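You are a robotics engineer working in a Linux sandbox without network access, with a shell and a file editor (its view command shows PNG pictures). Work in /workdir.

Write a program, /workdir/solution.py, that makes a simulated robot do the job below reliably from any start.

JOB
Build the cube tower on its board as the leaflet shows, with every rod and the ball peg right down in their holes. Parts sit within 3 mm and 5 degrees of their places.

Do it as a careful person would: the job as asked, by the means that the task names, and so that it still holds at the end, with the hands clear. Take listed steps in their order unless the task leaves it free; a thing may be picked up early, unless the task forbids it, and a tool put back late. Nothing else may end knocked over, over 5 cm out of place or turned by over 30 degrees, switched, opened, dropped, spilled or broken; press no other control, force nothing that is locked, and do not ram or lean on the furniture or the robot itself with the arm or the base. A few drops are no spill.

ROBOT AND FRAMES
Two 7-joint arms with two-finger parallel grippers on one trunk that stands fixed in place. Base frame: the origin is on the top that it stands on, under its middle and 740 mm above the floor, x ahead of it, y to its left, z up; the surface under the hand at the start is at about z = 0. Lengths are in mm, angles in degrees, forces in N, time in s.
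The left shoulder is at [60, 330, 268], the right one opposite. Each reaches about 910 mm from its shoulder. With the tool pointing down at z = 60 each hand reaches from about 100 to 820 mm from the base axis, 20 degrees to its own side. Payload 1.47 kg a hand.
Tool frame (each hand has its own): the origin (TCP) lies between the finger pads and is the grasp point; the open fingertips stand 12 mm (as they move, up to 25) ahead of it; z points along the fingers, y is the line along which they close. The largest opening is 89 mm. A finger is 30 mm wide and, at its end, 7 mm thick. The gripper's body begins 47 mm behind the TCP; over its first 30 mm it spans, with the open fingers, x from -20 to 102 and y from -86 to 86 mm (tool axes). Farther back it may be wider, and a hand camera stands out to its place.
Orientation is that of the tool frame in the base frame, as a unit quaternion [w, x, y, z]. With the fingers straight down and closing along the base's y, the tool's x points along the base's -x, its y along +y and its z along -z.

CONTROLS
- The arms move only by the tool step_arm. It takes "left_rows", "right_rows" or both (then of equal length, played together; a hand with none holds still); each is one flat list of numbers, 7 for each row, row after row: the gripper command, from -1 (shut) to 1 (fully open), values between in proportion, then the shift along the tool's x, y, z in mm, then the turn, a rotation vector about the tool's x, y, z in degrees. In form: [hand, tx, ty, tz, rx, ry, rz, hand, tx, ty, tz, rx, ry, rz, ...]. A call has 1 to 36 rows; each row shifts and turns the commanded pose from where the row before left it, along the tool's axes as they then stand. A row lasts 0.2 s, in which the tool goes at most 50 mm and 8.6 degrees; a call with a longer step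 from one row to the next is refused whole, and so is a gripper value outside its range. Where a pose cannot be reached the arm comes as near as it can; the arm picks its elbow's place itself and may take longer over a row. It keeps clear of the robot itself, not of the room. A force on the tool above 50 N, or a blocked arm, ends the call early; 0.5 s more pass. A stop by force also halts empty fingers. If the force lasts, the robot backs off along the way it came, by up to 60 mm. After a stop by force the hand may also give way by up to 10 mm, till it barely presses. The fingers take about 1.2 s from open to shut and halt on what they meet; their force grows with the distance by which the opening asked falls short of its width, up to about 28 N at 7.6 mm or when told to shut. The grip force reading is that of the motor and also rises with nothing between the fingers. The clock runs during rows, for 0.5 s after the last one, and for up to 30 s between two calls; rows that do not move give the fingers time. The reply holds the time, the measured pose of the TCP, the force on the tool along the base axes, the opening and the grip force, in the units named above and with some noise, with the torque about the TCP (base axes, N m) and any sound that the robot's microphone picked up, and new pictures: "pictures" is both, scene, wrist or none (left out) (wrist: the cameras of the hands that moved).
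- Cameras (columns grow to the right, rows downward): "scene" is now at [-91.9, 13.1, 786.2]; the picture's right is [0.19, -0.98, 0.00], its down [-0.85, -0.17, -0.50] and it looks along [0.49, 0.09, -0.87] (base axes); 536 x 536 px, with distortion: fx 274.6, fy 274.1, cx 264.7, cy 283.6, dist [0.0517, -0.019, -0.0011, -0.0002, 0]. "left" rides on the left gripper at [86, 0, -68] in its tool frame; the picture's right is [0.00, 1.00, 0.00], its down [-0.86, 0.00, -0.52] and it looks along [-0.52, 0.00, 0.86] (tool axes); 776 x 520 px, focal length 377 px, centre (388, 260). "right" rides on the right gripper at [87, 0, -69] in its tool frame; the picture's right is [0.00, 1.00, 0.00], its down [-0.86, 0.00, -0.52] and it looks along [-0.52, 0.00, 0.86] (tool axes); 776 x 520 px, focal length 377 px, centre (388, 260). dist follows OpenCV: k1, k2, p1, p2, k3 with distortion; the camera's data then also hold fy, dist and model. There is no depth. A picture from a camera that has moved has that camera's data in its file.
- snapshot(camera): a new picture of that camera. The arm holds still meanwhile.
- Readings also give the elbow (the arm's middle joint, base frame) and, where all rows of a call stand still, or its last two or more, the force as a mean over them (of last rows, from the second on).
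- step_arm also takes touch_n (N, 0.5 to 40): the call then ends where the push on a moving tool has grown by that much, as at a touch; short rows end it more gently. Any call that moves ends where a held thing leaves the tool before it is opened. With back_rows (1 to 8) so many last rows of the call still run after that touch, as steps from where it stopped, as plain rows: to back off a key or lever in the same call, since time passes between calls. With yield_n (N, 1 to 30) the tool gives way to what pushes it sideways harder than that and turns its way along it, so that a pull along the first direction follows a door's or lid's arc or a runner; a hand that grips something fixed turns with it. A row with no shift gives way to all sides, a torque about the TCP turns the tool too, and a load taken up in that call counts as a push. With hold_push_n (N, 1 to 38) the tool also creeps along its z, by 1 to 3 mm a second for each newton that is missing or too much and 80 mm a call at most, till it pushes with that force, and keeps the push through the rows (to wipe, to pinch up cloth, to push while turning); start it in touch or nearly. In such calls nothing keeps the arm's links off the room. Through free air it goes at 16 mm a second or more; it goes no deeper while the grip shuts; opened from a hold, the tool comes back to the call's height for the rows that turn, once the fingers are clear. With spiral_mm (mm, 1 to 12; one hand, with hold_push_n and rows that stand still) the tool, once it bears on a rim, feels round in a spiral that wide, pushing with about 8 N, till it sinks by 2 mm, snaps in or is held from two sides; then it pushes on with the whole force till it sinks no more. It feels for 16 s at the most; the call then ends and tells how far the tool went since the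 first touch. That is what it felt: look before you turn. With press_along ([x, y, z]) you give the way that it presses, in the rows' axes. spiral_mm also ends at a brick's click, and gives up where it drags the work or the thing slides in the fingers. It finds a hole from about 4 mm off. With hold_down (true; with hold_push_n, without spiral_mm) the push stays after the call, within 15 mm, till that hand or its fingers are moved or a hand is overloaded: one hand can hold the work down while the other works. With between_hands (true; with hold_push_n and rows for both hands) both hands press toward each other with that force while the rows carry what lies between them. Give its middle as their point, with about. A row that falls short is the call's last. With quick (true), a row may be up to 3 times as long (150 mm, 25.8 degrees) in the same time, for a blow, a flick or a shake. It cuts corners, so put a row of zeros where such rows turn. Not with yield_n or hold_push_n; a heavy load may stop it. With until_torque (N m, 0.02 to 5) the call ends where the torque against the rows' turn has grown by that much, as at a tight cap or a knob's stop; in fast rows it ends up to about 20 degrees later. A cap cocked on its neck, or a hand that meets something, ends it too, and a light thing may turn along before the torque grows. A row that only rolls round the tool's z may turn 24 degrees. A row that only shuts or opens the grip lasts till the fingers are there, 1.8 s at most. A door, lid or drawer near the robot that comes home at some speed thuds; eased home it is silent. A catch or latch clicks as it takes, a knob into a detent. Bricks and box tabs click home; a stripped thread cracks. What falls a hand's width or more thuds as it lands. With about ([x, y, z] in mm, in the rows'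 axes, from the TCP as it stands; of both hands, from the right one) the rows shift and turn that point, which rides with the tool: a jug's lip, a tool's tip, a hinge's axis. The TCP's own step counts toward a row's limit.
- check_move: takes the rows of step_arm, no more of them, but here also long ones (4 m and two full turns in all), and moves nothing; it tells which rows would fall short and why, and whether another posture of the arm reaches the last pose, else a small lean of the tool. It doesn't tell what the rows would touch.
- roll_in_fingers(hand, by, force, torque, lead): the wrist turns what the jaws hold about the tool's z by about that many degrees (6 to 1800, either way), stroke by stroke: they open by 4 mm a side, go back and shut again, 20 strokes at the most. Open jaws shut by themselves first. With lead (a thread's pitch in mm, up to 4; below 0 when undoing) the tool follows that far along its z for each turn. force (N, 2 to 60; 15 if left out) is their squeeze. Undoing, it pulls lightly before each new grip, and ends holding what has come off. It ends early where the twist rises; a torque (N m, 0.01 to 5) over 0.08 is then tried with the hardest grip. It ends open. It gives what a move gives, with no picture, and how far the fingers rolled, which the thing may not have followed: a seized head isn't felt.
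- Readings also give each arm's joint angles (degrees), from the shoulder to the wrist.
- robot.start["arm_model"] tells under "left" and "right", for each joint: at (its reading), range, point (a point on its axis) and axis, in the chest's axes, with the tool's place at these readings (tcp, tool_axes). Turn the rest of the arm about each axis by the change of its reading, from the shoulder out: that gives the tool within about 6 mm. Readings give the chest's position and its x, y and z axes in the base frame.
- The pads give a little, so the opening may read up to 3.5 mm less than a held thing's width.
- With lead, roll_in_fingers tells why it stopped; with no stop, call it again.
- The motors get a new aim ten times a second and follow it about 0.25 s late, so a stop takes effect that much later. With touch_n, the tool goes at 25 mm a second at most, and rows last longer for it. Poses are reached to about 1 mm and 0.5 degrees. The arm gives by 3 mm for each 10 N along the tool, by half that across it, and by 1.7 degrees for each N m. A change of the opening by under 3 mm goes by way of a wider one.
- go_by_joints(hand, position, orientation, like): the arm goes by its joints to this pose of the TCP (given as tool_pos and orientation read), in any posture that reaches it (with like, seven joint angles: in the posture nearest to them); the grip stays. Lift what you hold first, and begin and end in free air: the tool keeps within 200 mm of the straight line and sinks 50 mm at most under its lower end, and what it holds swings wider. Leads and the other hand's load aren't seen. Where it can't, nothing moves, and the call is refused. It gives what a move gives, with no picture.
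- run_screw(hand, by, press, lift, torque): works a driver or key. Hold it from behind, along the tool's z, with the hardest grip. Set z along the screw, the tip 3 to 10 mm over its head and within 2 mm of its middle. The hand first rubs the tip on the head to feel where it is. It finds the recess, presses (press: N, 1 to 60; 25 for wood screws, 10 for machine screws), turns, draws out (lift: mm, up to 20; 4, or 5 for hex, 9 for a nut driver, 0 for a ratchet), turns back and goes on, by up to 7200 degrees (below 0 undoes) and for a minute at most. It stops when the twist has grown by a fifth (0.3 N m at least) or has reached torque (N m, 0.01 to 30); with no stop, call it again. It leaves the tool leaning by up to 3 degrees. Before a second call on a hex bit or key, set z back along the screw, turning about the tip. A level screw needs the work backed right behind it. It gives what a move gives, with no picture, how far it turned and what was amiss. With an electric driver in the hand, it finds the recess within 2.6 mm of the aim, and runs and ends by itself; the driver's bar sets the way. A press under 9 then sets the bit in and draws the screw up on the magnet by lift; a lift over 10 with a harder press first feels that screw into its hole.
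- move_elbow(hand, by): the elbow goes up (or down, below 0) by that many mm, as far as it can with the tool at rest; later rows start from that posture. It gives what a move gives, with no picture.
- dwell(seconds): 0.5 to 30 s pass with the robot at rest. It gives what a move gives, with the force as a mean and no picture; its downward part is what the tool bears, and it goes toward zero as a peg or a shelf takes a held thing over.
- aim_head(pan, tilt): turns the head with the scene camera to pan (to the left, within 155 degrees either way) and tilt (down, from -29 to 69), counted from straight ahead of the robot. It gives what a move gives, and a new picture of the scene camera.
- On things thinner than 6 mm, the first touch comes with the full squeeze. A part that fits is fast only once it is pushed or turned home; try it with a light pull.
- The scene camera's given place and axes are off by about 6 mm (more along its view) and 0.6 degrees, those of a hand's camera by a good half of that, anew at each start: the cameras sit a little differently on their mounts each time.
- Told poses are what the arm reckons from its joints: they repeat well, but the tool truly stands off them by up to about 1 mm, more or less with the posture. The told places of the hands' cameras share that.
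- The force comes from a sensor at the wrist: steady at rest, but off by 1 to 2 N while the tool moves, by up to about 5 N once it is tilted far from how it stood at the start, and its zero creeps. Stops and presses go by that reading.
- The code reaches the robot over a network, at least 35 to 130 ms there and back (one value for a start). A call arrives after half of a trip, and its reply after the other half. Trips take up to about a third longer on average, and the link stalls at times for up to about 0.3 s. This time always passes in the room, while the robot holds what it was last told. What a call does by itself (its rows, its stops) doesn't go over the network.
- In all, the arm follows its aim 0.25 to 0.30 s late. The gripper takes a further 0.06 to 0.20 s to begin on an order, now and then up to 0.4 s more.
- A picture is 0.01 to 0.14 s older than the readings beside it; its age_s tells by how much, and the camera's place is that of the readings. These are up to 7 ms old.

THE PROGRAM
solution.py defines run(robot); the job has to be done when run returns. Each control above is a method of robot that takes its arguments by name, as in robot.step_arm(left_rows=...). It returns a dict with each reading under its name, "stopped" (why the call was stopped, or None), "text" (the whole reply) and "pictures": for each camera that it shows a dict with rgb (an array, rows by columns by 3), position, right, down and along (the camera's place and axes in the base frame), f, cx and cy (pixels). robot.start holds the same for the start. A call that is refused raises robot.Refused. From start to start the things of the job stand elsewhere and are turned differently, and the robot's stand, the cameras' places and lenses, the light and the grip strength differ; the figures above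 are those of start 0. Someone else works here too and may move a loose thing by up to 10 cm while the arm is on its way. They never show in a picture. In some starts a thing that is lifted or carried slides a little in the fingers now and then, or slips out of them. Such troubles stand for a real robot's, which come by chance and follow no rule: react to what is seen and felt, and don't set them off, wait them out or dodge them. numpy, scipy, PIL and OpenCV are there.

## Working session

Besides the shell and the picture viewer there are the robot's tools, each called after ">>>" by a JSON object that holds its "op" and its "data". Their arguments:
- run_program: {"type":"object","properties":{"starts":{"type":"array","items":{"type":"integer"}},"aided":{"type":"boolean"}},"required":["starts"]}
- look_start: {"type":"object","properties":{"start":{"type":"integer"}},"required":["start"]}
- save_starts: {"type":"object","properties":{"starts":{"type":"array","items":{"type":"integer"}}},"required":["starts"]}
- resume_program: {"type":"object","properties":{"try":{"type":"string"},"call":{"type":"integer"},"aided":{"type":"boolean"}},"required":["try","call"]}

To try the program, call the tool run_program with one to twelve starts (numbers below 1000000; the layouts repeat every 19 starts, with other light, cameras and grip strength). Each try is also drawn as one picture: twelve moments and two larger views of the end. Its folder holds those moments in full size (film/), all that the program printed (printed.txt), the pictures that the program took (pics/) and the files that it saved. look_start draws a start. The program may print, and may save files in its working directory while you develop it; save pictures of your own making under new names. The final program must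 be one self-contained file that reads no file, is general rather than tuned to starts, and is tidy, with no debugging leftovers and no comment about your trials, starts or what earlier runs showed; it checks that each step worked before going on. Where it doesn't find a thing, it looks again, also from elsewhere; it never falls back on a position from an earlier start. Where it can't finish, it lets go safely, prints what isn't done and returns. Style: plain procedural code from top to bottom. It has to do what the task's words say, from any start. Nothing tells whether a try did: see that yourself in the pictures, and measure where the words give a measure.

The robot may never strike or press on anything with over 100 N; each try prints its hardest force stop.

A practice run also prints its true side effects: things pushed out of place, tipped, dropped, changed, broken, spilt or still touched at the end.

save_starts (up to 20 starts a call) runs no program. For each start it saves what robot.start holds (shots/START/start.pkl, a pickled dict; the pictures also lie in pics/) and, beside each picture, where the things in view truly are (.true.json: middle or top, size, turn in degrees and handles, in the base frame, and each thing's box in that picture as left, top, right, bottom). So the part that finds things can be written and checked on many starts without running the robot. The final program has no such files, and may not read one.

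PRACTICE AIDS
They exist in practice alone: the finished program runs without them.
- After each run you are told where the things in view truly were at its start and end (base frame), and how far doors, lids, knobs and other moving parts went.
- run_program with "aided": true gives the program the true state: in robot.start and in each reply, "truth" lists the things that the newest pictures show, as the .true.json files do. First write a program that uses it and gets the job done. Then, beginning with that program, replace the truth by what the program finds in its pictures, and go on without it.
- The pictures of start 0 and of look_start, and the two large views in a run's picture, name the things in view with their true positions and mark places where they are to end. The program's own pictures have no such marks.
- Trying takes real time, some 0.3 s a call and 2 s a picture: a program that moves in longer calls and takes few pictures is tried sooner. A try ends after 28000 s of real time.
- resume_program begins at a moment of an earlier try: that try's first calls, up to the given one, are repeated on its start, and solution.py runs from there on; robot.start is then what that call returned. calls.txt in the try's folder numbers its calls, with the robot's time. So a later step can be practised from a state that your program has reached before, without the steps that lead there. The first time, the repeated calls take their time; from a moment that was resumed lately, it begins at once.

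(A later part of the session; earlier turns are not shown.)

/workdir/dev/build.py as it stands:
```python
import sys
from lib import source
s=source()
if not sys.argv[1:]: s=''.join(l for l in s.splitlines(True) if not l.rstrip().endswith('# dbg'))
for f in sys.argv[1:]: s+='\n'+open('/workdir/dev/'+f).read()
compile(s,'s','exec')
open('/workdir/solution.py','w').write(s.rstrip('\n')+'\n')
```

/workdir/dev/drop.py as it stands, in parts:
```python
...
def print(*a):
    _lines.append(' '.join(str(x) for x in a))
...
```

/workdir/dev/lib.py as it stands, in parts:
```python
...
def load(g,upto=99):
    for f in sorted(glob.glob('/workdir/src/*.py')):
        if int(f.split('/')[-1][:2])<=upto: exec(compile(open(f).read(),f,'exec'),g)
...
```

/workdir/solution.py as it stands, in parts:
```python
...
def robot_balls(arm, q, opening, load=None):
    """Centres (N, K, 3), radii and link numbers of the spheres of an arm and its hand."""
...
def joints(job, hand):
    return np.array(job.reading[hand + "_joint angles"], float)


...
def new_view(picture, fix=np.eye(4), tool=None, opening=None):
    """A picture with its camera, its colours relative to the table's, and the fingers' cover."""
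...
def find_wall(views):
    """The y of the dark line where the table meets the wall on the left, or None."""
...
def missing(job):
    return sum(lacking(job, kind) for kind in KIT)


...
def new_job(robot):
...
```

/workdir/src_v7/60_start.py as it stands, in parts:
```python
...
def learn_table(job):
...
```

```bash
cd /workdir; sed -n 1800,2190p solution.py
```

```text
    """
    load = job.arm[hand].load
    kind, held = load.kind, view.tool @ load.T
    blocks = all_blocks([job.board] + job.built)
    spread = {"rod": [0.3, 0.3, 4, 0.5, 0.5, 0.01], "peg": [0.6, 0.6, 4, 1, 1, 1]}.get(kind)
    shape, axes = "ball" if kind == "peg" else kind, np.eye(4) if spread else view.tool

    def fits_from(poses):
        return [refine(thing(shape, T), [view], spread or [2, 0.3, 3, 0.7, 3, 0.5], 4, blocks, axes)
                for T in poses]

    fits = fits_from(shifted(held, UP * by) for by in (0, -5, -10, 5, 10))
    unsure = max(fit.support for fit in fits) < 0.75
    if unsure and kind == "rod":
        fits += fits_from(shifted(held, UP * by) for by in (-14, -18, -22, -26))
    if unsure and kind in CUBES:
        along = np.arange(6, CUBES[kind][-1] + 20, 6)
        fits += fits_from(shifted(held @ pose((x, 0, 0)), UP * by)
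                          for x in np.r_[along, -along] for by in (0, -6))
    fit = max(fits, key=lambda fit: fit.fitting * fit.support * (1 - 0.004 * apart(fit.T, held)))
    seen = fit.T if kind in CUBES else placed(held, (*held[:2, 3], fit.T[2, 3]))
    if kind == "peg":
        seen = turn_to_shaft(seen, view, blocks)
    made_out = seen is not None and fit.support > 0.5
    if made_out:
        load.T = inverse(view.tool) @ seen
    if kind != "rod" and (not made_out or distance(seen, held) > 12):
        load.direct = False


def take(job, plan):
    """Takes a part up, after a close look at it and at what lies round it."""
    hand, item, arm = plan.hand, plan.item, job.arm[plan.hand]
    turned = inverse(item.T) @ plan.take.place
    planned, way = plan.take.place @ plan.grip.T, plan.take.way
    shape_hand(job, hand, plan.take.opening)
    arm.avoided.append(plan.take.posture)
    travel(job, hand, shifted(planned, way * HOVER), plan.take.posture)
    update(job, mask_leaflet(job, hand_view(job, hand)), item.T[:3, 3])
    if not known(job.things, item):
        job.failed.append(item)
        raise Trouble("the %s is no longer where it was" % NAMES[item.kind])
    goal, blocks = item.T @ turned @ plan.grip.T, obstacles(job, hand, item, tight=plan.tight)
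    if (distance(goal, planned) > 12 or np.linalg.norm(turn_between(goal, planned)) > 25
            or hand_gaps(approach(goal, way), arm.opening, blocks).min() < -1.2):
        raise Trouble("things round the %s have moved" % NAMES[item.kind])
    glide(job, hand, shifted(goal, way * (HOVER - 5)))
    glide(job, hand, goal, pace=5, touch_n=6)
    if distance(tool_pose(job, hand), goal) > 3:
        give_up(job, item, "the fingers met something on their way to the %s")
    set_grip(job, hand, 0.0)
    if not -3.5 < opening_now(job, hand) - plan.grip.width < 1.5:
        set_grip(job, hand, plan.take.opening)
        give_up(job, item, "the fingers did not close on the %s")
    held = inverse(plan.grip.T)
    slack = apply(inverse(tool_pose(job, hand)), item.T[:3, 3]) - held[:3, 3]
    arm.load = thing(item.kind, shifted(held, slack * (1, 0, 1)), width=plan.grip.width,
                     direct=plan.grip.direct, taken=goal)
    forget(job, item)
    glide(job, hand, shifted(goal, way * 16), pace=6)
    glide(job, hand, shifted(goal, way * HOVER), pace=15)
    arm.avoided.pop()
    check_load(job, hand, hand_view(job, hand))


def give_up(job, item, reason):
    """Ends a grasp that went wrong; the part has to be looked for anew."""
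    job.failed.append(item)
    lose(job, item)
    raise Trouble(reason % NAMES[item.kind])


def let_go(job, hand, opening):
    arm = job.arm[hand]
    arm.load = None
    set_grip(job, hand, opening)
    glide(job, hand, shifted(arm.aim, upward(arm.aim) * 50), pace=12)


def on_table(load, tool):
    """The tool, turned as given, with its load just touching the table at the origin."""
    part = tool @ load.T
    lowest = min(T[2, 3] - np.abs(T[2, :3]) @ half - rounding
                 for T, half, rounding, _ in blocks_of(thing(load.kind, part)))
    return shifted(tool, -np.array([part[0, 3], part[1, 3], lowest]))


def ways_to_set_down(load):
    """Tool poses that set a part down: a link so far righted that it tips upright; or as it lay."""
    ways = []
    for side in (1, -1) if load.kind in ("red", "brown") else ():
        axis = side * (load.taken @ load.T)[:3, 2]
        for left in range(0, 39, 2):
            turn = unit(np.cross(axis, UP)) * (angle_between(axis, UP) - left)
            tool = on_table(load, pose(turn=turn) @ load.taken)
            balls = hand_balls(load.width + 6)
            if tilt(tool) < 55 and (apply(tool, balls[:, :3])[:, 2] - balls[:, 3]).min() > 0:
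                ways.append(tool)
                break
    return ways + [on_table(load, load.taken)]


def set_down(job, hand):
    """Sets the held part down on a free spot of the table, and lets go."""
    arm, load = job.arm[hand], job.arm[hand].load
    blocks = obstacles(job, hand)
    del blocks[1]  # the table
    x, y = job.board.T[:2, 3]
    spots = plane_grid(x + np.arange(-140, 141, 20), y + SIDE[hand] * np.arange(140, 421, 20), 0)
    spots = spots.reshape(-1, 3)
    free = np.minimum(gaps(spots[:, None], 0, blocks).min(1), 110)
    spots = spots[np.argsort(0.05 * np.linalg.norm(spots - (x, y, 0), axis=1) - free)[:40:4]]
    for tool in ways_to_set_down(load):
        goals = np.array([pose(spot, UP * (bearing(job, hand, spot) + by - facing(tool))) @ tool
                          for spot in spots for by in (0, 60, -60, 120, -120)])
        room = np.minimum(hand_gaps(goals, load.width + 16, blocks, load).min(1), 25)
        goals = [shifted(goals[k], UP * 30) for k in np.argsort(-room, kind="stable")
                 if room[k] > 3]
        if goals and go_to_any(job, hand, goals):
            break
    depth = arm.aim[2, 3] - on_table(load, arm.aim)[2, 3] + 5
    glide(job, hand, shifted(arm.aim, -UP * depth), pace=4, touch_n=4)
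    job.lost_at = apply(arm.aim, load.T[:3, 3])
    let_go(job, hand, load.width + 6)


# ---------------------------------------------------------------- putting in

def seat_of(job, place, kind, view):
    """The pose at which a part fits the tower as this view shows it; None if that is unclear."""
    ends = [-50, 50] if kind in ("red", "brown") else [0]
    wanted, found = apply(place, np.outer(ends, (1, 0, 0))), []
    carriers = [job.board] + [item for item in job.built if item.kind in CUBES]
    holes = [(item, index, hole) for item in carriers for index, hole in enumerate(holes_of(item))]
    for point in wanted:
        carrier, index, _ = min(holes, key=lambda hole: np.linalg.norm(hole[2] - point))
        for reach in (3, 8):
            spread = [reach / 2, reach / 2, 0.7, 0.4, 0.4, reach / 4]
            fit = refine(carrier, [view], spread, reach, screens(job, carrier))
            if fit.support > 0.5 or fit.share < 0.2:
                break
        else:
            return None
        fit = fit if fit.support > 0.5 else carrier
        found.append(holes_of(fit)[index])
    turn = heading(found[-1] - found[0]) - heading(wanted[-1] - wanted[0]) if len(ends) > 1 else 0
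    seat = shifted(place @ pose(turn=UP * turn), (np.mean(found, 0) - place[:3, 3]) * (1, 1, 0))
    if carrier is job.board or distance(seat, place) > 2.5:
        move_tower(job, carrier.T, fit.T)
    return seat


def twist_in(job, hand):
    """Presses on the held part, and twists a rod to and fro, so that it slides off a chamfer."""
    arm = job.arm[hand]
    pressed = shifted(arm.aim, -UP * 2.5) @ arm.load.T
    widest = 0 if arm.load.kind != "rod" else 10 if tilt(arm.aim) < 40 else 5
    for twist in (widest, widest / 2, 0):
        poses = [pressed @ pose(turn=UP * twist * share) @ inverse(arm.load.T)
                 for share in (0, 0.5, 1, 0.5, 0, -0.5, -1, -0.5, 0)]
        room = hand_gaps(np.array(poses), arm.load.width, obstacles(job, hand))
        if (room >= np.minimum(room[0] - 0.5, 0)).all():
            move_through(job, hand, poses)
            return


def lower(job, hand, place):
    """Lowers the held part as far as it goes; gives how high over place it has come to rest."""
    goal = place @ inverse(job.arm[hand].load.T)
    glide(job, hand, shifted(goal, UP * 18))
    height = np.inf
    for attempt in range(1 if job.arm[hand].load.kind == "peg" else 5):  # a push would tip the top
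        if attempt:
            twist_in(job, hand)
        glide(job, hand, shifted(goal, -UP * 7), pace=2.5, touch_n=5)
        before, height = height, (tool_pose(job, hand) - goal)[2, 3]
        if height < 1.5 or height > before - 0.2:
            break
    return height


def sits_right(job, hand, place):
    """Whether the part that is still held is seen to be at this place."""
    load = job.arm[hand].load
    check_load(job, hand, hand_view(job, hand))
    part = tool_pose(job, hand) @ load.T
    lean = angle_between(part[:3, 2], place[:3, 2])
    return load.direct and distance(part, place) < 6 and lean < 10


def put_in(job, hand, slot, put):
    """Puts the held part into its slot and lets go; gives the pose at which it is left."""
    arm, kind = job.arm[hand], slot.kind
    turned, planned = inverse(slot.T) @ put.place, arm.load.T
    arm.avoided.append(put.posture)
    travel(job, hand, shifted(put.place @ inverse(arm.load.T), UP * 28), put.posture)
    for aside in np.vstack([0 * UP, 2.2 * ring(4)[[0, 2, 1, 3]], 0 * UP, 4 * ring(2)]):
        view = hand_view(job, hand)
        check_load(job, hand, view)
        if not arm.load.direct or apart(arm.load.T, planned) > 7:
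            raise Trouble("the %s has slid in the fingers" % NAMES[kind])
        place = seat_of(job, slot.T @ turned, kind, view)
        if place is None:
            before = job.board.T
            locate_tower(job, hand)
            if kind == "peg" and distance(job.board.T, before) < 4:
                set_down(job, hand)
                raise Trouble("the cube has to be set straight")
            raise Trouble("the tower is not where it was")
        height = lower(job, hand, place @ pose(aside))
        if -6 <= height < 3 and sits_right(job, hand, place):
            job.lost_at = place[:3, 3]
            let_go(job, hand, put.opening)
            return place
        glide(job, hand, shifted(arm.aim, UP * max(28 - height, 20)), pace=6)
    set_down(job, hand)
    raise Trouble("the %s does not go into its place" % NAMES[kind])


def confirm(job, hand, slot, place):
    """Looks at the part that was just put in, and counts it as built if it sits right."""
    item = thing(slot.kind, place)
    spread = [1.5, 1.5, 2, 1.5, 1.5, 1.5] if slot.kind in CUBES else [0.5, 0.5, 2, 1, 1, 0.01]
    fit = refine(item, [hand_view(job, hand)], spread, 3, screens(job, item))
    if fit.support < 0.45 or (fit.T - place)[2, 3] > 2.8:
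        raise Trouble("the %s does not seem to sit in its place" % NAMES[slot.kind])
    job.built.append(fit if slot.kind in CUBES else item)


def cube_is_right(job, hand, cube, shift, angle):
    """Whether the cube is seen over the board's middle and square to it, within these limits."""
    board, view = job.board, hand_view(job, hand)
    peg = all_blocks(item for item in job.built if item.kind == "peg")
    fit = refine(board, [view], LEVEL, 6, screens(job, board))
    if fit.support > 0.6:
        move_tower(job, board.T, fit.T)
    else:
        locate_tower(job, hand)
    cube.T = placed(board.T, (*board.T[:2, 3], cube.T[2, 3]))
    fits = [refine(thing("cube", cube.T @ pose(turn=UP * yaw)), [view], [1, 1, 1, 0.5, 0.5, 8], 4,
                   peg) for yaw in range(-40, 41, 10)]
    fit = max(fits, key=lambda fit: fit.support)
    off = inverse(cube.T) @ fit.T
    turn = (heading(off[:3, 0]) + 45) % 90 - 45
    return fit.support > 0.6 and np.linalg.norm(off[:2, 3]) < shift and abs(turn) < angle


def straighten_cube(job, hand):
    """The cube can turn on its rod, and the top can tip; the closing fingers set both right.

    The hand starts above the cube. True if the cube is seen to stand straight in the end.
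    """
    [cube], grip = [item for item in job.built if item.kind == "cube"], new_grip("cube", 0, -4)
    if cube_is_right(job, hand, cube, 2, 2.5):
        return True
    for yaws in ((0, 180), (90, 270)):
        places = [cube.T @ pose(turn=UP * yaw) for yaw in yaws]
        station = best_station(job, hand, places, grip, obstacles(job, hand, cube), plays=[36])
        if station is not None:
            goal = station.place @ grip.T
            shape_hand(job, hand, station.opening)
            travel(job, hand, shifted(goal, UP * HOVER), station.posture)
            if not glide(job, hand, goal, pace=5, touch_n=5):
                set_grip(job, hand, grip.width - 2)
            let_go(job, hand, station.opening)
    return cube_is_right(job, hand, cube, 3, 5)


def ready_top(job, hand, slot):
    """After a trouble with the peg, sees to it that the cube which takes it stands straight."""
    over = slot.T[:3, 3] + UP * 65
    goals = [pointing_down(over, bearing(job, hand, over) + by) for by in (0, 60, -60)]
    if go_to_any(job, hand, goals):
        straighten_cube(job, hand)


# ---------------------------------------------------------------- the job

def found_in_place(job, slot):
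    """Counts a part as built that the search has found sitting right in this slot."""
    for item in loose(job, slot.kind):
        turn = min(np.linalg.norm(turn_between(T, slot.T)) for T in alike(item.kind, item.T))
        upright = angle_between(item.T[:3, 2], UP) < 4
        if distance(item.T, slot.T) < 2.8 and (turn < 4 if item.kind in CUBES else upright):
            forget(job, item)
            job.built.append(item)
            return True
    return False


def back_off(job):
    """After a trouble: lets the fingers settle, and lifts the hand if it is close to anything."""
    hand = job.busy
    arm = job.arm[hand]
    glide(job, hand, arm.aim)
    blocks = obstacles(job, hand)
    if hand_gaps(arm.aim[None], arm.opening, blocks, arm.load).min() < 15:
        way = way_out(arm.aim, arm.opening, blocks, arm.load)
        way = upward(arm.aim) if way is None else way
        glide(job, hand, shifted(arm.aim, HOVER * way), pace=10)
    ease_arm(job, hand)


def fetch(job, slot):
    """Gets a part for this slot into a hand."""
    plan = choose_part(job, slot)
    if plan is not None and plan.hand != job.busy:
        take_turn(job, plan.hand)
        plan = choose_part(job, slot, [plan.hand])
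    if plan is None:
        for item in loose(job, slot.kind):
            job.failed.append(item)
            lose(job, item)
        raise Trouble("no %s can be gripped" % NAMES[slot.kind])
    take(job, plan)


def fill(job, slot):
    """Fills one slot of the tower, trying again after each trouble. False if it stays empty."""
    for attempt in range(20):
        try:
            if attempt:
                back_off(job)
            if job.arm[job.busy].load is None:
                if missing(job) > job.given_up or not loose(job, slot.kind):
                    search(job)
                if not loose(job, slot.kind):
                    return False
                if found_in_place(job, slot):
                    return True
                if attempt and slot.kind == "peg":
                    ready_top(job, job.busy, slot)
                fetch(job, slot)
            hand, load = job.busy, job.arm[job.busy].load
            grip = SimpleNamespace(T=inverse(load.T), width=load.width, direct=load.direct)
            put = put_station(job, hand, slot, grip, obstacles(job, hand))
            if put is None:
                set_down(job, hand)
                raise Trouble("the %s has to be gripped another way" % NAMES[slot.kind])
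            confirm(job, hand, slot, put_in(job, hand, slot, put))
            return True
        except Trouble as trouble:
            print("Trying again:", trouble)
    return False


def withdraw(job):
    """Sets down what is still held, and takes the hand away from the tower."""
    for _ in range(3):
        try:
            back_off(job)
            if job.arm[job.busy].load is not None:
                set_down(job, job.busy)
            park(job, job.busy)
            return
        except Trouble as trouble:
            print("Trying again:", trouble)


def new_job(robot):
    return SimpleNamespace(
        robot=robot, reading=robot.start, arm={hand: new_arm(robot.start, hand) for hand in HANDS},
        busy=None,  # the hand that works; the other is parked
        board=None, wall=None, slots=[], built=[],
        things=[],  # all that stands loose on the table
        unseen=[],  # blocks in the places that have not been looked at yet
        failed=[],  # the parts, as they were thought to lie, at which a grasp went wrong
        lost_at=None, given_up=0)


def run(robot):
    job = new_job(robot)
    try:
        learn_table(job)
        job.slots = slots_of(job)
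        while job.slots and fill(job, job.slots[0]):
            job.slots.pop(0)
            for arm in job.arm.values():
                arm.avoided = []
        if job.slots:
            raise Trouble("still to put in: " + ", ".join(NAMES[slot.kind] for slot in job.slots))
        if not straighten_cube(job, job.busy):
            raise Trouble("the cube may not stand straight on the tower")
        print("The tower is built.")
    except Trouble as trouble:
        print("Not done:" if job.built else "Nothing is built:", trouble)
    if job.busy is not None:
        withdraw(job)
```

```bash
cd /workdir; for s in $(seq 169 180); do cmp solution.py runs/031_start$s/solution.py; ls runs/031_start$s/pics | grep png | tail -2 | tr '\n' ' '; echo; done
python3 - <<'E'
import glob
from PIL import Image, ImageDraw
sheet=Image.new("RGB",(4*388,3*260))
for k,s in enumerate(range(169,181)):
    f=sorted(glob.glob(f"/workdir/runs/031_start{s}/pics/*.png"))[-1]
    im=Image.open(f).convert("RGB").resize((388,260))
    ImageDraw.Draw(im).text((4,4),str(s),fill=(255,255,0))
    sheet.paste(im,((k%4)*388,(k//4)*260))
sheet.save("/workdir/dev/ends_031.png")
E
```

```text
454_right.png 455_right.png 
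406_right.png 407_right.png 
450_right.png 451_right.png 
416_left.png 417_left.png 
413_left.png 414_left.png 
453_right.png 454_right.png 
410_right.png 411_right.png 
425_right.png 426_right.png 
429_right.png 441_right.png 
495_right.png 496_right.png 
407_right.png 408_right.png 
430_right.png 431_right.png 
```

View /workdir/dev/ends_031.png

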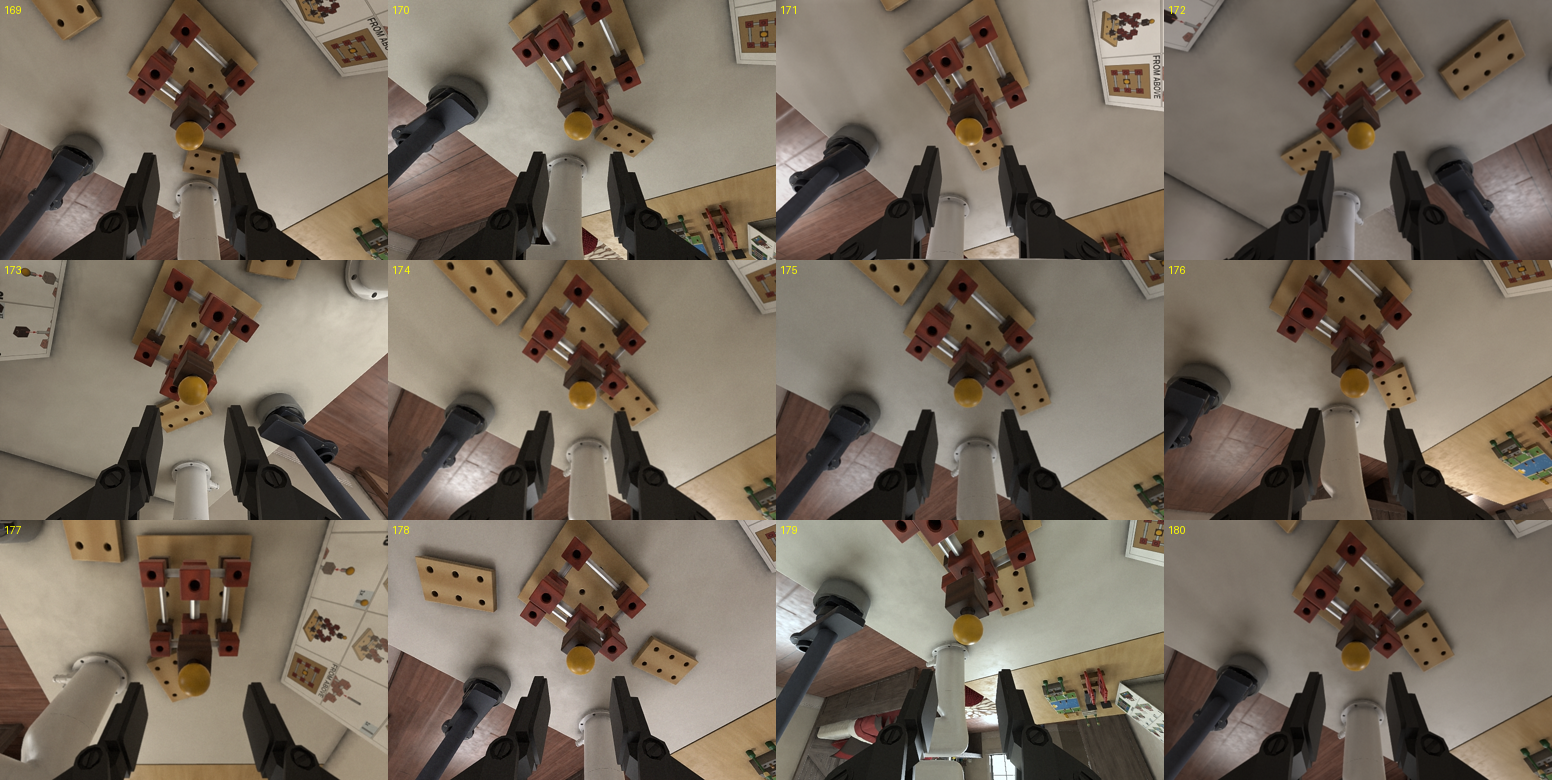

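```bash
cd /workdir; for s in 171 174 176 178 180; do echo == $s; cat runs/031_start$s/printed.txt; grep -n -i -E "thud|left the tool|sound" runs/031_start$s/calls.txt | head -5; done; head -5 runs/031_start178/calls.txt | cut -c1-200
```

```text
== 171
Trying again: the rod slipped out of the fingers
Trying again: stopped in row 2 (left hand): the held thing left the tool; the commanded pose is now the measured one
Trying again: the fingers did not close on the rod
The tower is built.
== 174
Trying again: no free way for the right hand
Trying again: the brown link is no longer where it was
Trying again: the brown link is no longer where it was
Trying again: the rod slipped out of the fingers
Trying again: stopped in row 2 (left hand): the held thing left the tool; the commanded pose is now the measured one
The tower is built.
== 176
Trying again: the rod slipped out of the fingers
Trying again: stopped in row 1 (left hand): the held thing left the tool; the commanded pose is now the measured one
The tower is built.
== 178
Trying again: the brown link slipped out of the fingers
Trying again: stopped in row 1 (right hand): the held thing left the tool; the commanded pose is now the measured one
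Trying again: the brown link is no longer where it was
Trying again: the fingers met something on their way to the brown link
Trying again: the brown link has to be gripped another way
The tower is built.
== 180
Trying again: no free way for the right hand
Trying again: the rod slipped out of the fingers
Trying again: stopped in row 1 (left hand): the held thing left the tool; the commanded pose is now the measured one
The tower is built.
1 3.0 s step_arm
2 5.1 s go_by_joints
3 7.0 s go_by_joints
4 8.6 s step_arm
5 10.7 s go_by_joints
```

```bash
cd /workdir; ls shots | wc -l; ls shots | sort -n | tr '\n' ' '; grep -n "465\|or [0-9]" src/*.py; cat > dev/wallcheck.py <<'E'
import sys, glob, pickle, numpy as np
sys.path.insert(0,'/workdir')
import solution as S
from types import SimpleNamespace
for d in sorted(glob.glob('/workdir/shots/*'), key=lambda p:int(p.split('/')[-1])):
    st=pickle.load(open(d+'/start.pkl','rb'))
    job=S.new_job(SimpleNamespace(start=st))
    view=S.new_view(st['pictures']['scene'])
    c,r,_=S.robot_balls(job.arm['left'],S.joints(job,'left')[None],89.0)
    print(d.split('/')[-1], S.find_wall([view]), round((c[0,:,1]+r).max()+11))
E
python3 dev/wallcheck.py | paste - - - -
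```

```text
19
0 1 2 3 4 5 6 7 8 9 10 11 12 13 14 15 16 17 18 src/60_start.py:150:    job.wall = max((find_wall([view]) or 465) - 10, (centres[0, :, 1] + radii).max() + 11)
0 623.0 583	1 None 521	2 500.0 504	3 524.0 489
4 527.0 509	5 476.0 469	6 479.0 472	7 584.0 553
8 629.0 621	9 524.0 504	10 506.0 474	11 512.0 474
12 533.0 506	13 None 548	14 512.0 445	15 461.0 441
16 473.0 434	17 509.0 492	18 584.0 506	
```

```bash
cd /workdir; cp -r src dev/src_v8 2>/dev/null; python3 - <<'E'
p='/workdir/src/60_start.py'
s=open(p).read()
old='''    job.wall = max((find_wall([view]) or 465) - 10, (centres[0, :, 1] + radii).max() + 11)
'''
new='''    beside = (centres[0, :, 1] + radii).max() + 11  # the room is free as far as the arm stands out
    wall = find_wall([view])
    job.wall = beside if wall is None else max(wall - 10, beside)
'''
assert old in s
open(p,'w').write(s.replace(old,new))
E
cd dev; python3 build.py; python3 lint.py | grep -v -E "shadows|twice"; cd ..; diff dev/solution_031.py solution.py; cp solution.py dev/solution_next.py
cat >> solution.py <<'E'


_find_wall, _calls = find_wall, []


def find_wall(views):
    _calls.append(1)
    return None if len(_calls) == 1 else _find_wall(views)


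def run(robot):
    job = new_job(robot)
    try:
        learn_table(job)
        print("wall", job.wall, "missing", missing(job))
    except Trouble as trouble:
        print("FAILED", trouble)
E
```

```text
unused local match {'score'}
2189 lines
1567c1567,1569
<     job.wall = max((find_wall([view]) or 465) - 10, (centres[0, :, 1] + radii).max() + 11)
---
>     beside = (centres[0, :, 1] + radii).max() + 11  # the room is free as far as the arm stands out
>     wall = find_wall([view])
>     job.wall = beside if wall is None else max(wall - 10, beside)
```

>>> {"op": "run_program", "data": {"starts": [14,15,16], "aided": true}}

```text
start 14: the program ran to its end; ended at 53 s after 37 calls; force stops 0; side effects: none; picture: runs/032_start14/film.png
truly, at the start (base frame, mm): silver rod middle [314.0, 159.0, 32.0], turned -100.0 degrees; silver rod middle [306.0, 116.0, 32.0], turned -100.0 degrees; silver rod middle [298.0, 72.0, 32.0], turned -100.0 degrees; silver rod middle [357.0, 151.0, 32.0], turned -100.0 degrees; brown two-cube link middle [461.0, 93.0, 14.0], turned 114.0 degrees; brown two-cube link middle [163.0, 259.0, 14.0], turned -86.0 degrees; silver rod middle [349.0, 108.0, 32.0], turned -100.0 degrees; silver rod middle [342.0, 65.0, 32.0], turned -100.0 degrees; silver rod middle [334.0, -228.0, 32.0], turned -77.0 degrees; silver rod middle [344.0, -271.0, 32.0], turned -77.0 degrees; red three-cube link middle [497.0, -151.0, 14.0], turned 117.0 degrees; red three-cube link middle [527.0, -388.0, 14.0], turned 28.0 degrees; silver rod middle [353.0, -314.0, 32.0], turned -77.0 degrees; silver rod middle [377.0, -218.0, 32.0], turned -77.0 degrees; red three-cube link middle [133.0, -183.0, 14.0], turned -103.0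 degrees; silver rod middle [387.0, -261.0, 32.0], turned -77.0 degrees
truly, at the end (base frame, mm): silver rod middle [314.0, 159.0, 32.0], turned -100.0 degrees; silver rod middle [306.0, 116.0, 32.0], turned -100.0 degrees; silver rod middle [298.0, 72.0, 32.0], turned -100.0 degrees; silver rod middle [357.0, 151.0, 32.0], turned -100.0 degrees; brown two-cube link middle [461.0, 93.0, 14.0], turned 114.0 degrees; brown two-cube link middle [163.0, 259.0, 14.0], turned -86.0 degrees; silver rod middle [349.0, 108.0, 32.0], turned -100.0 degrees; silver rod middle [342.0, 65.0, 32.0], turned -100.0 degrees; silver rod middle [334.0, -228.0, 32.0], turned -77.0 degrees; silver rod middle [344.0, -271.0, 32.0], turned -77.0 degrees; red three-cube link middle [497.0, -151.0, 14.0], turned 117.0 degrees; red three-cube link middle [527.0, -388.0, 14.0], turned 28.0 degrees; silver rod middle [353.0, -314.0, 32.0], turned -77.0 degrees; silver rod middle [377.0, -218.0, 32.0], turned -77.0 degrees; red three-cube link middle [133.0, -183.0, 14.0], turned -103.0 degrees; silver rod middle [387.0, -261.0, 32.0], turned -77.0 degrees
wall 521.0 missing 0

start 15: the program ran to its end; ended at 56 s after 37 calls; force stops 0; side effects: none; picture: runs/032_start15/film.png
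truly, at the start (base frame, mm): silver rod middle [180.0, 120.0, 32.0], turned -63.0 degrees; brown two-cube link middle [231.0, 270.0, 14.0], turned -6.0 degrees; brown two-cube link middle [567.0, 118.0, 14.0], turned -178.0 degrees; silver rod middle [200.0, 81.0, 32.0], turned -63.0 degrees; silver rod middle [165.0, -288.0, 32.0], turned -81.0 degrees; silver rod middle [172.0, -332.0, 32.0], turned -81.0 degrees; red three-cube link middle [345.0, -310.0, 14.0], turned 122.0 degrees; red three-cube link middle [443.0, -355.0, 14.0], turned -84.0 degrees; silver rod middle [179.0, -375.0, 32.0], turned -81.0 degrees; silver rod middle [209.0, -282.0, 32.0], turned -81.0 degrees; red three-cube link middle [441.0, -124.0, 14.0], turned -106.0 degrees; silver rod middle [215.0, -325.0, 32.0], turned -81.0 degrees; brown cube middle [480.0, 179.0, 14.0], turned -90.0 degrees; yellow ball peg middle [296.0, -427.0, 21.0], turned 157.0 degrees; leaflet middle [605.0, -159.0, 133.0], turned -93.0 degrees; tower board middle [285.0, -130.0, 10.0], turned -90.0 degrees
truly, at the end (base frame, mm): silver rod middle [141.0, 100.0, 32.0], turned -63.0 degrees; silver rod middle [161.0, 61.0, 32.0], turned -63.0 degrees; silver rod middle [181.0, 22.0, 32.0], turned -63.0 degrees; silver rod middle [180.0, 120.0, 32.0], turned -63.0 degrees; brown two-cube link middle [231.0, 270.0, 14.0], turned -6.0 degrees; brown two-cube link middle [567.0, 118.0, 14.0], turned -178.0 degrees; silver rod middle [200.0, 81.0, 32.0], turned -63.0 degrees; silver rod middle [220.0, 42.0, 32.0], turned -63.0 degrees; silver rod middle [165.0, -288.0, 32.0], turned -81.0 degrees; silver rod middle [172.0, -332.0, 32.0], turned -81.0 degrees; red three-cube link middle [345.0, -310.0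, 14.0], turned 122.0 degrees; red three-cube link middle [443.0, -355.0, 14.0], turned -84.0 degrees; silver rod middle [179.0, -375.0, 32.0], turned -81.0 degrees; silver rod middle [209.0, -282.0, 32.0], turned -81.0 degrees; red three-cube link middle [441.0, -124.0, 14.0], turned -106.0 degrees; silver rod middle [215.0, -325.0, 32.0], turned -81.0 degrees
wall 464.0 missing 0

start 16: the program ran to its end; ended at 59 s after 37 calls; force stops 0; side effects: none; picture: runs/032_start16/film.png
truly, at the start (base frame, mm): silver rod middle [228.0, 116.0, 32.0], turned -115.0 degrees; silver rod middle [210.0, 76.0, 32.0], turned -115.0 degrees; silver rod middle [192.0, 36.0, 32.0], turned -115.0 degrees; silver rod middle [268.0, 98.0, 32.0], turned -115.0 degrees; brown two-cube link middle [382.0, 98.0, 14.0], turned -172.0 degrees; brown two-cube link middle [589.0, 165.0, 14.0], turned -129.0 degrees; silver rod middle [250.0, 58.0, 32.0], turned -115.0 degrees; silver rod middle [232.0, 18.0, 32.0], turned -115.0 degrees; silver rod middle [186.0, -295.0, 32.0], turned -69.0 degrees; silver rod middle [202.0, -336.0, 32.0], turned -69.0 degrees; red three-cube link middle [521.0, -235.0, 14.0], turned -104.0 degrees; red three-cube link middle [468.0, -474.0, 14.0], turned 68.0 degrees; silver rod middle [218.0, -377.0, 32.0], turned -69.0 degrees; silver rod middle [227.0, -279.0, 32.0], turned -69.0 degrees; red three-cube link middle [468.0, -81.0, 14.0], turned -106.0 degrees; silver rod middle [243.0, -320.0, 32.0], turned -69.0 degrees
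truly, at the end (base frame, mm): silver rod middle [228.0, 116.0, 32.0], turned -115.0 degrees; silver rod middle [210.0, 76.0, 32.0], turned -115.0 degrees; silver rod middle [192.0, 36.0, 32.0], turned -115.0 degrees; silver rod middle [268.0, 98.0, 32.0], turned -115.0 degrees; brown two-cube link middle [382.0, 98.0, 14.0], turned -172.0 degrees; brown two-cube link middle [589.0, 165.0, 14.0], turned -129.0 degrees; silver rod middle [250.0, 58.0, 32.0], turned -115.0 degrees; silver rod middle [232.0, 18.0, 32.0], turned -115.0 degrees; silver rod middle [186.0, -295.0, 32.0], turned -69.0 degrees; silver rod middle [202.0, -336.0, 32.0], turned -69.0 degrees; red three-cube link middle [521.0, -235.0, 14.0], turned -104.0 degrees; red three-cube link middle [468.0, -474.0, 14.0], turned 68.0 degrees; silver rod middle [218.0, -377.0, 32.0], turned -69.0 degrees; silver rod middle [227.0, -279.0, 32.0], turned -69.0 degrees; red three-cube link middle [468.0, -81.0, 14.0], turned -106.0 degrees; silver rod middle [243.0, -320.0, 32.0], turned -69.0 degrees
wall 464.0 missing 0
```

```bash
cd /workdir; cp dev/solution_next.py solution.py; tail -5 solution.py; grep -c "_calls" solution.py; md5sum solution.py
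```

```text
        print("The tower is built.")
    except Trouble as trouble:
        print("Not done:" if job.built else "Nothing is built:", trouble)
    if job.busy is not None:
        withdraw(job)
0
18735c335b25f543804cbeb6ec7aaf2d  solution.py
```

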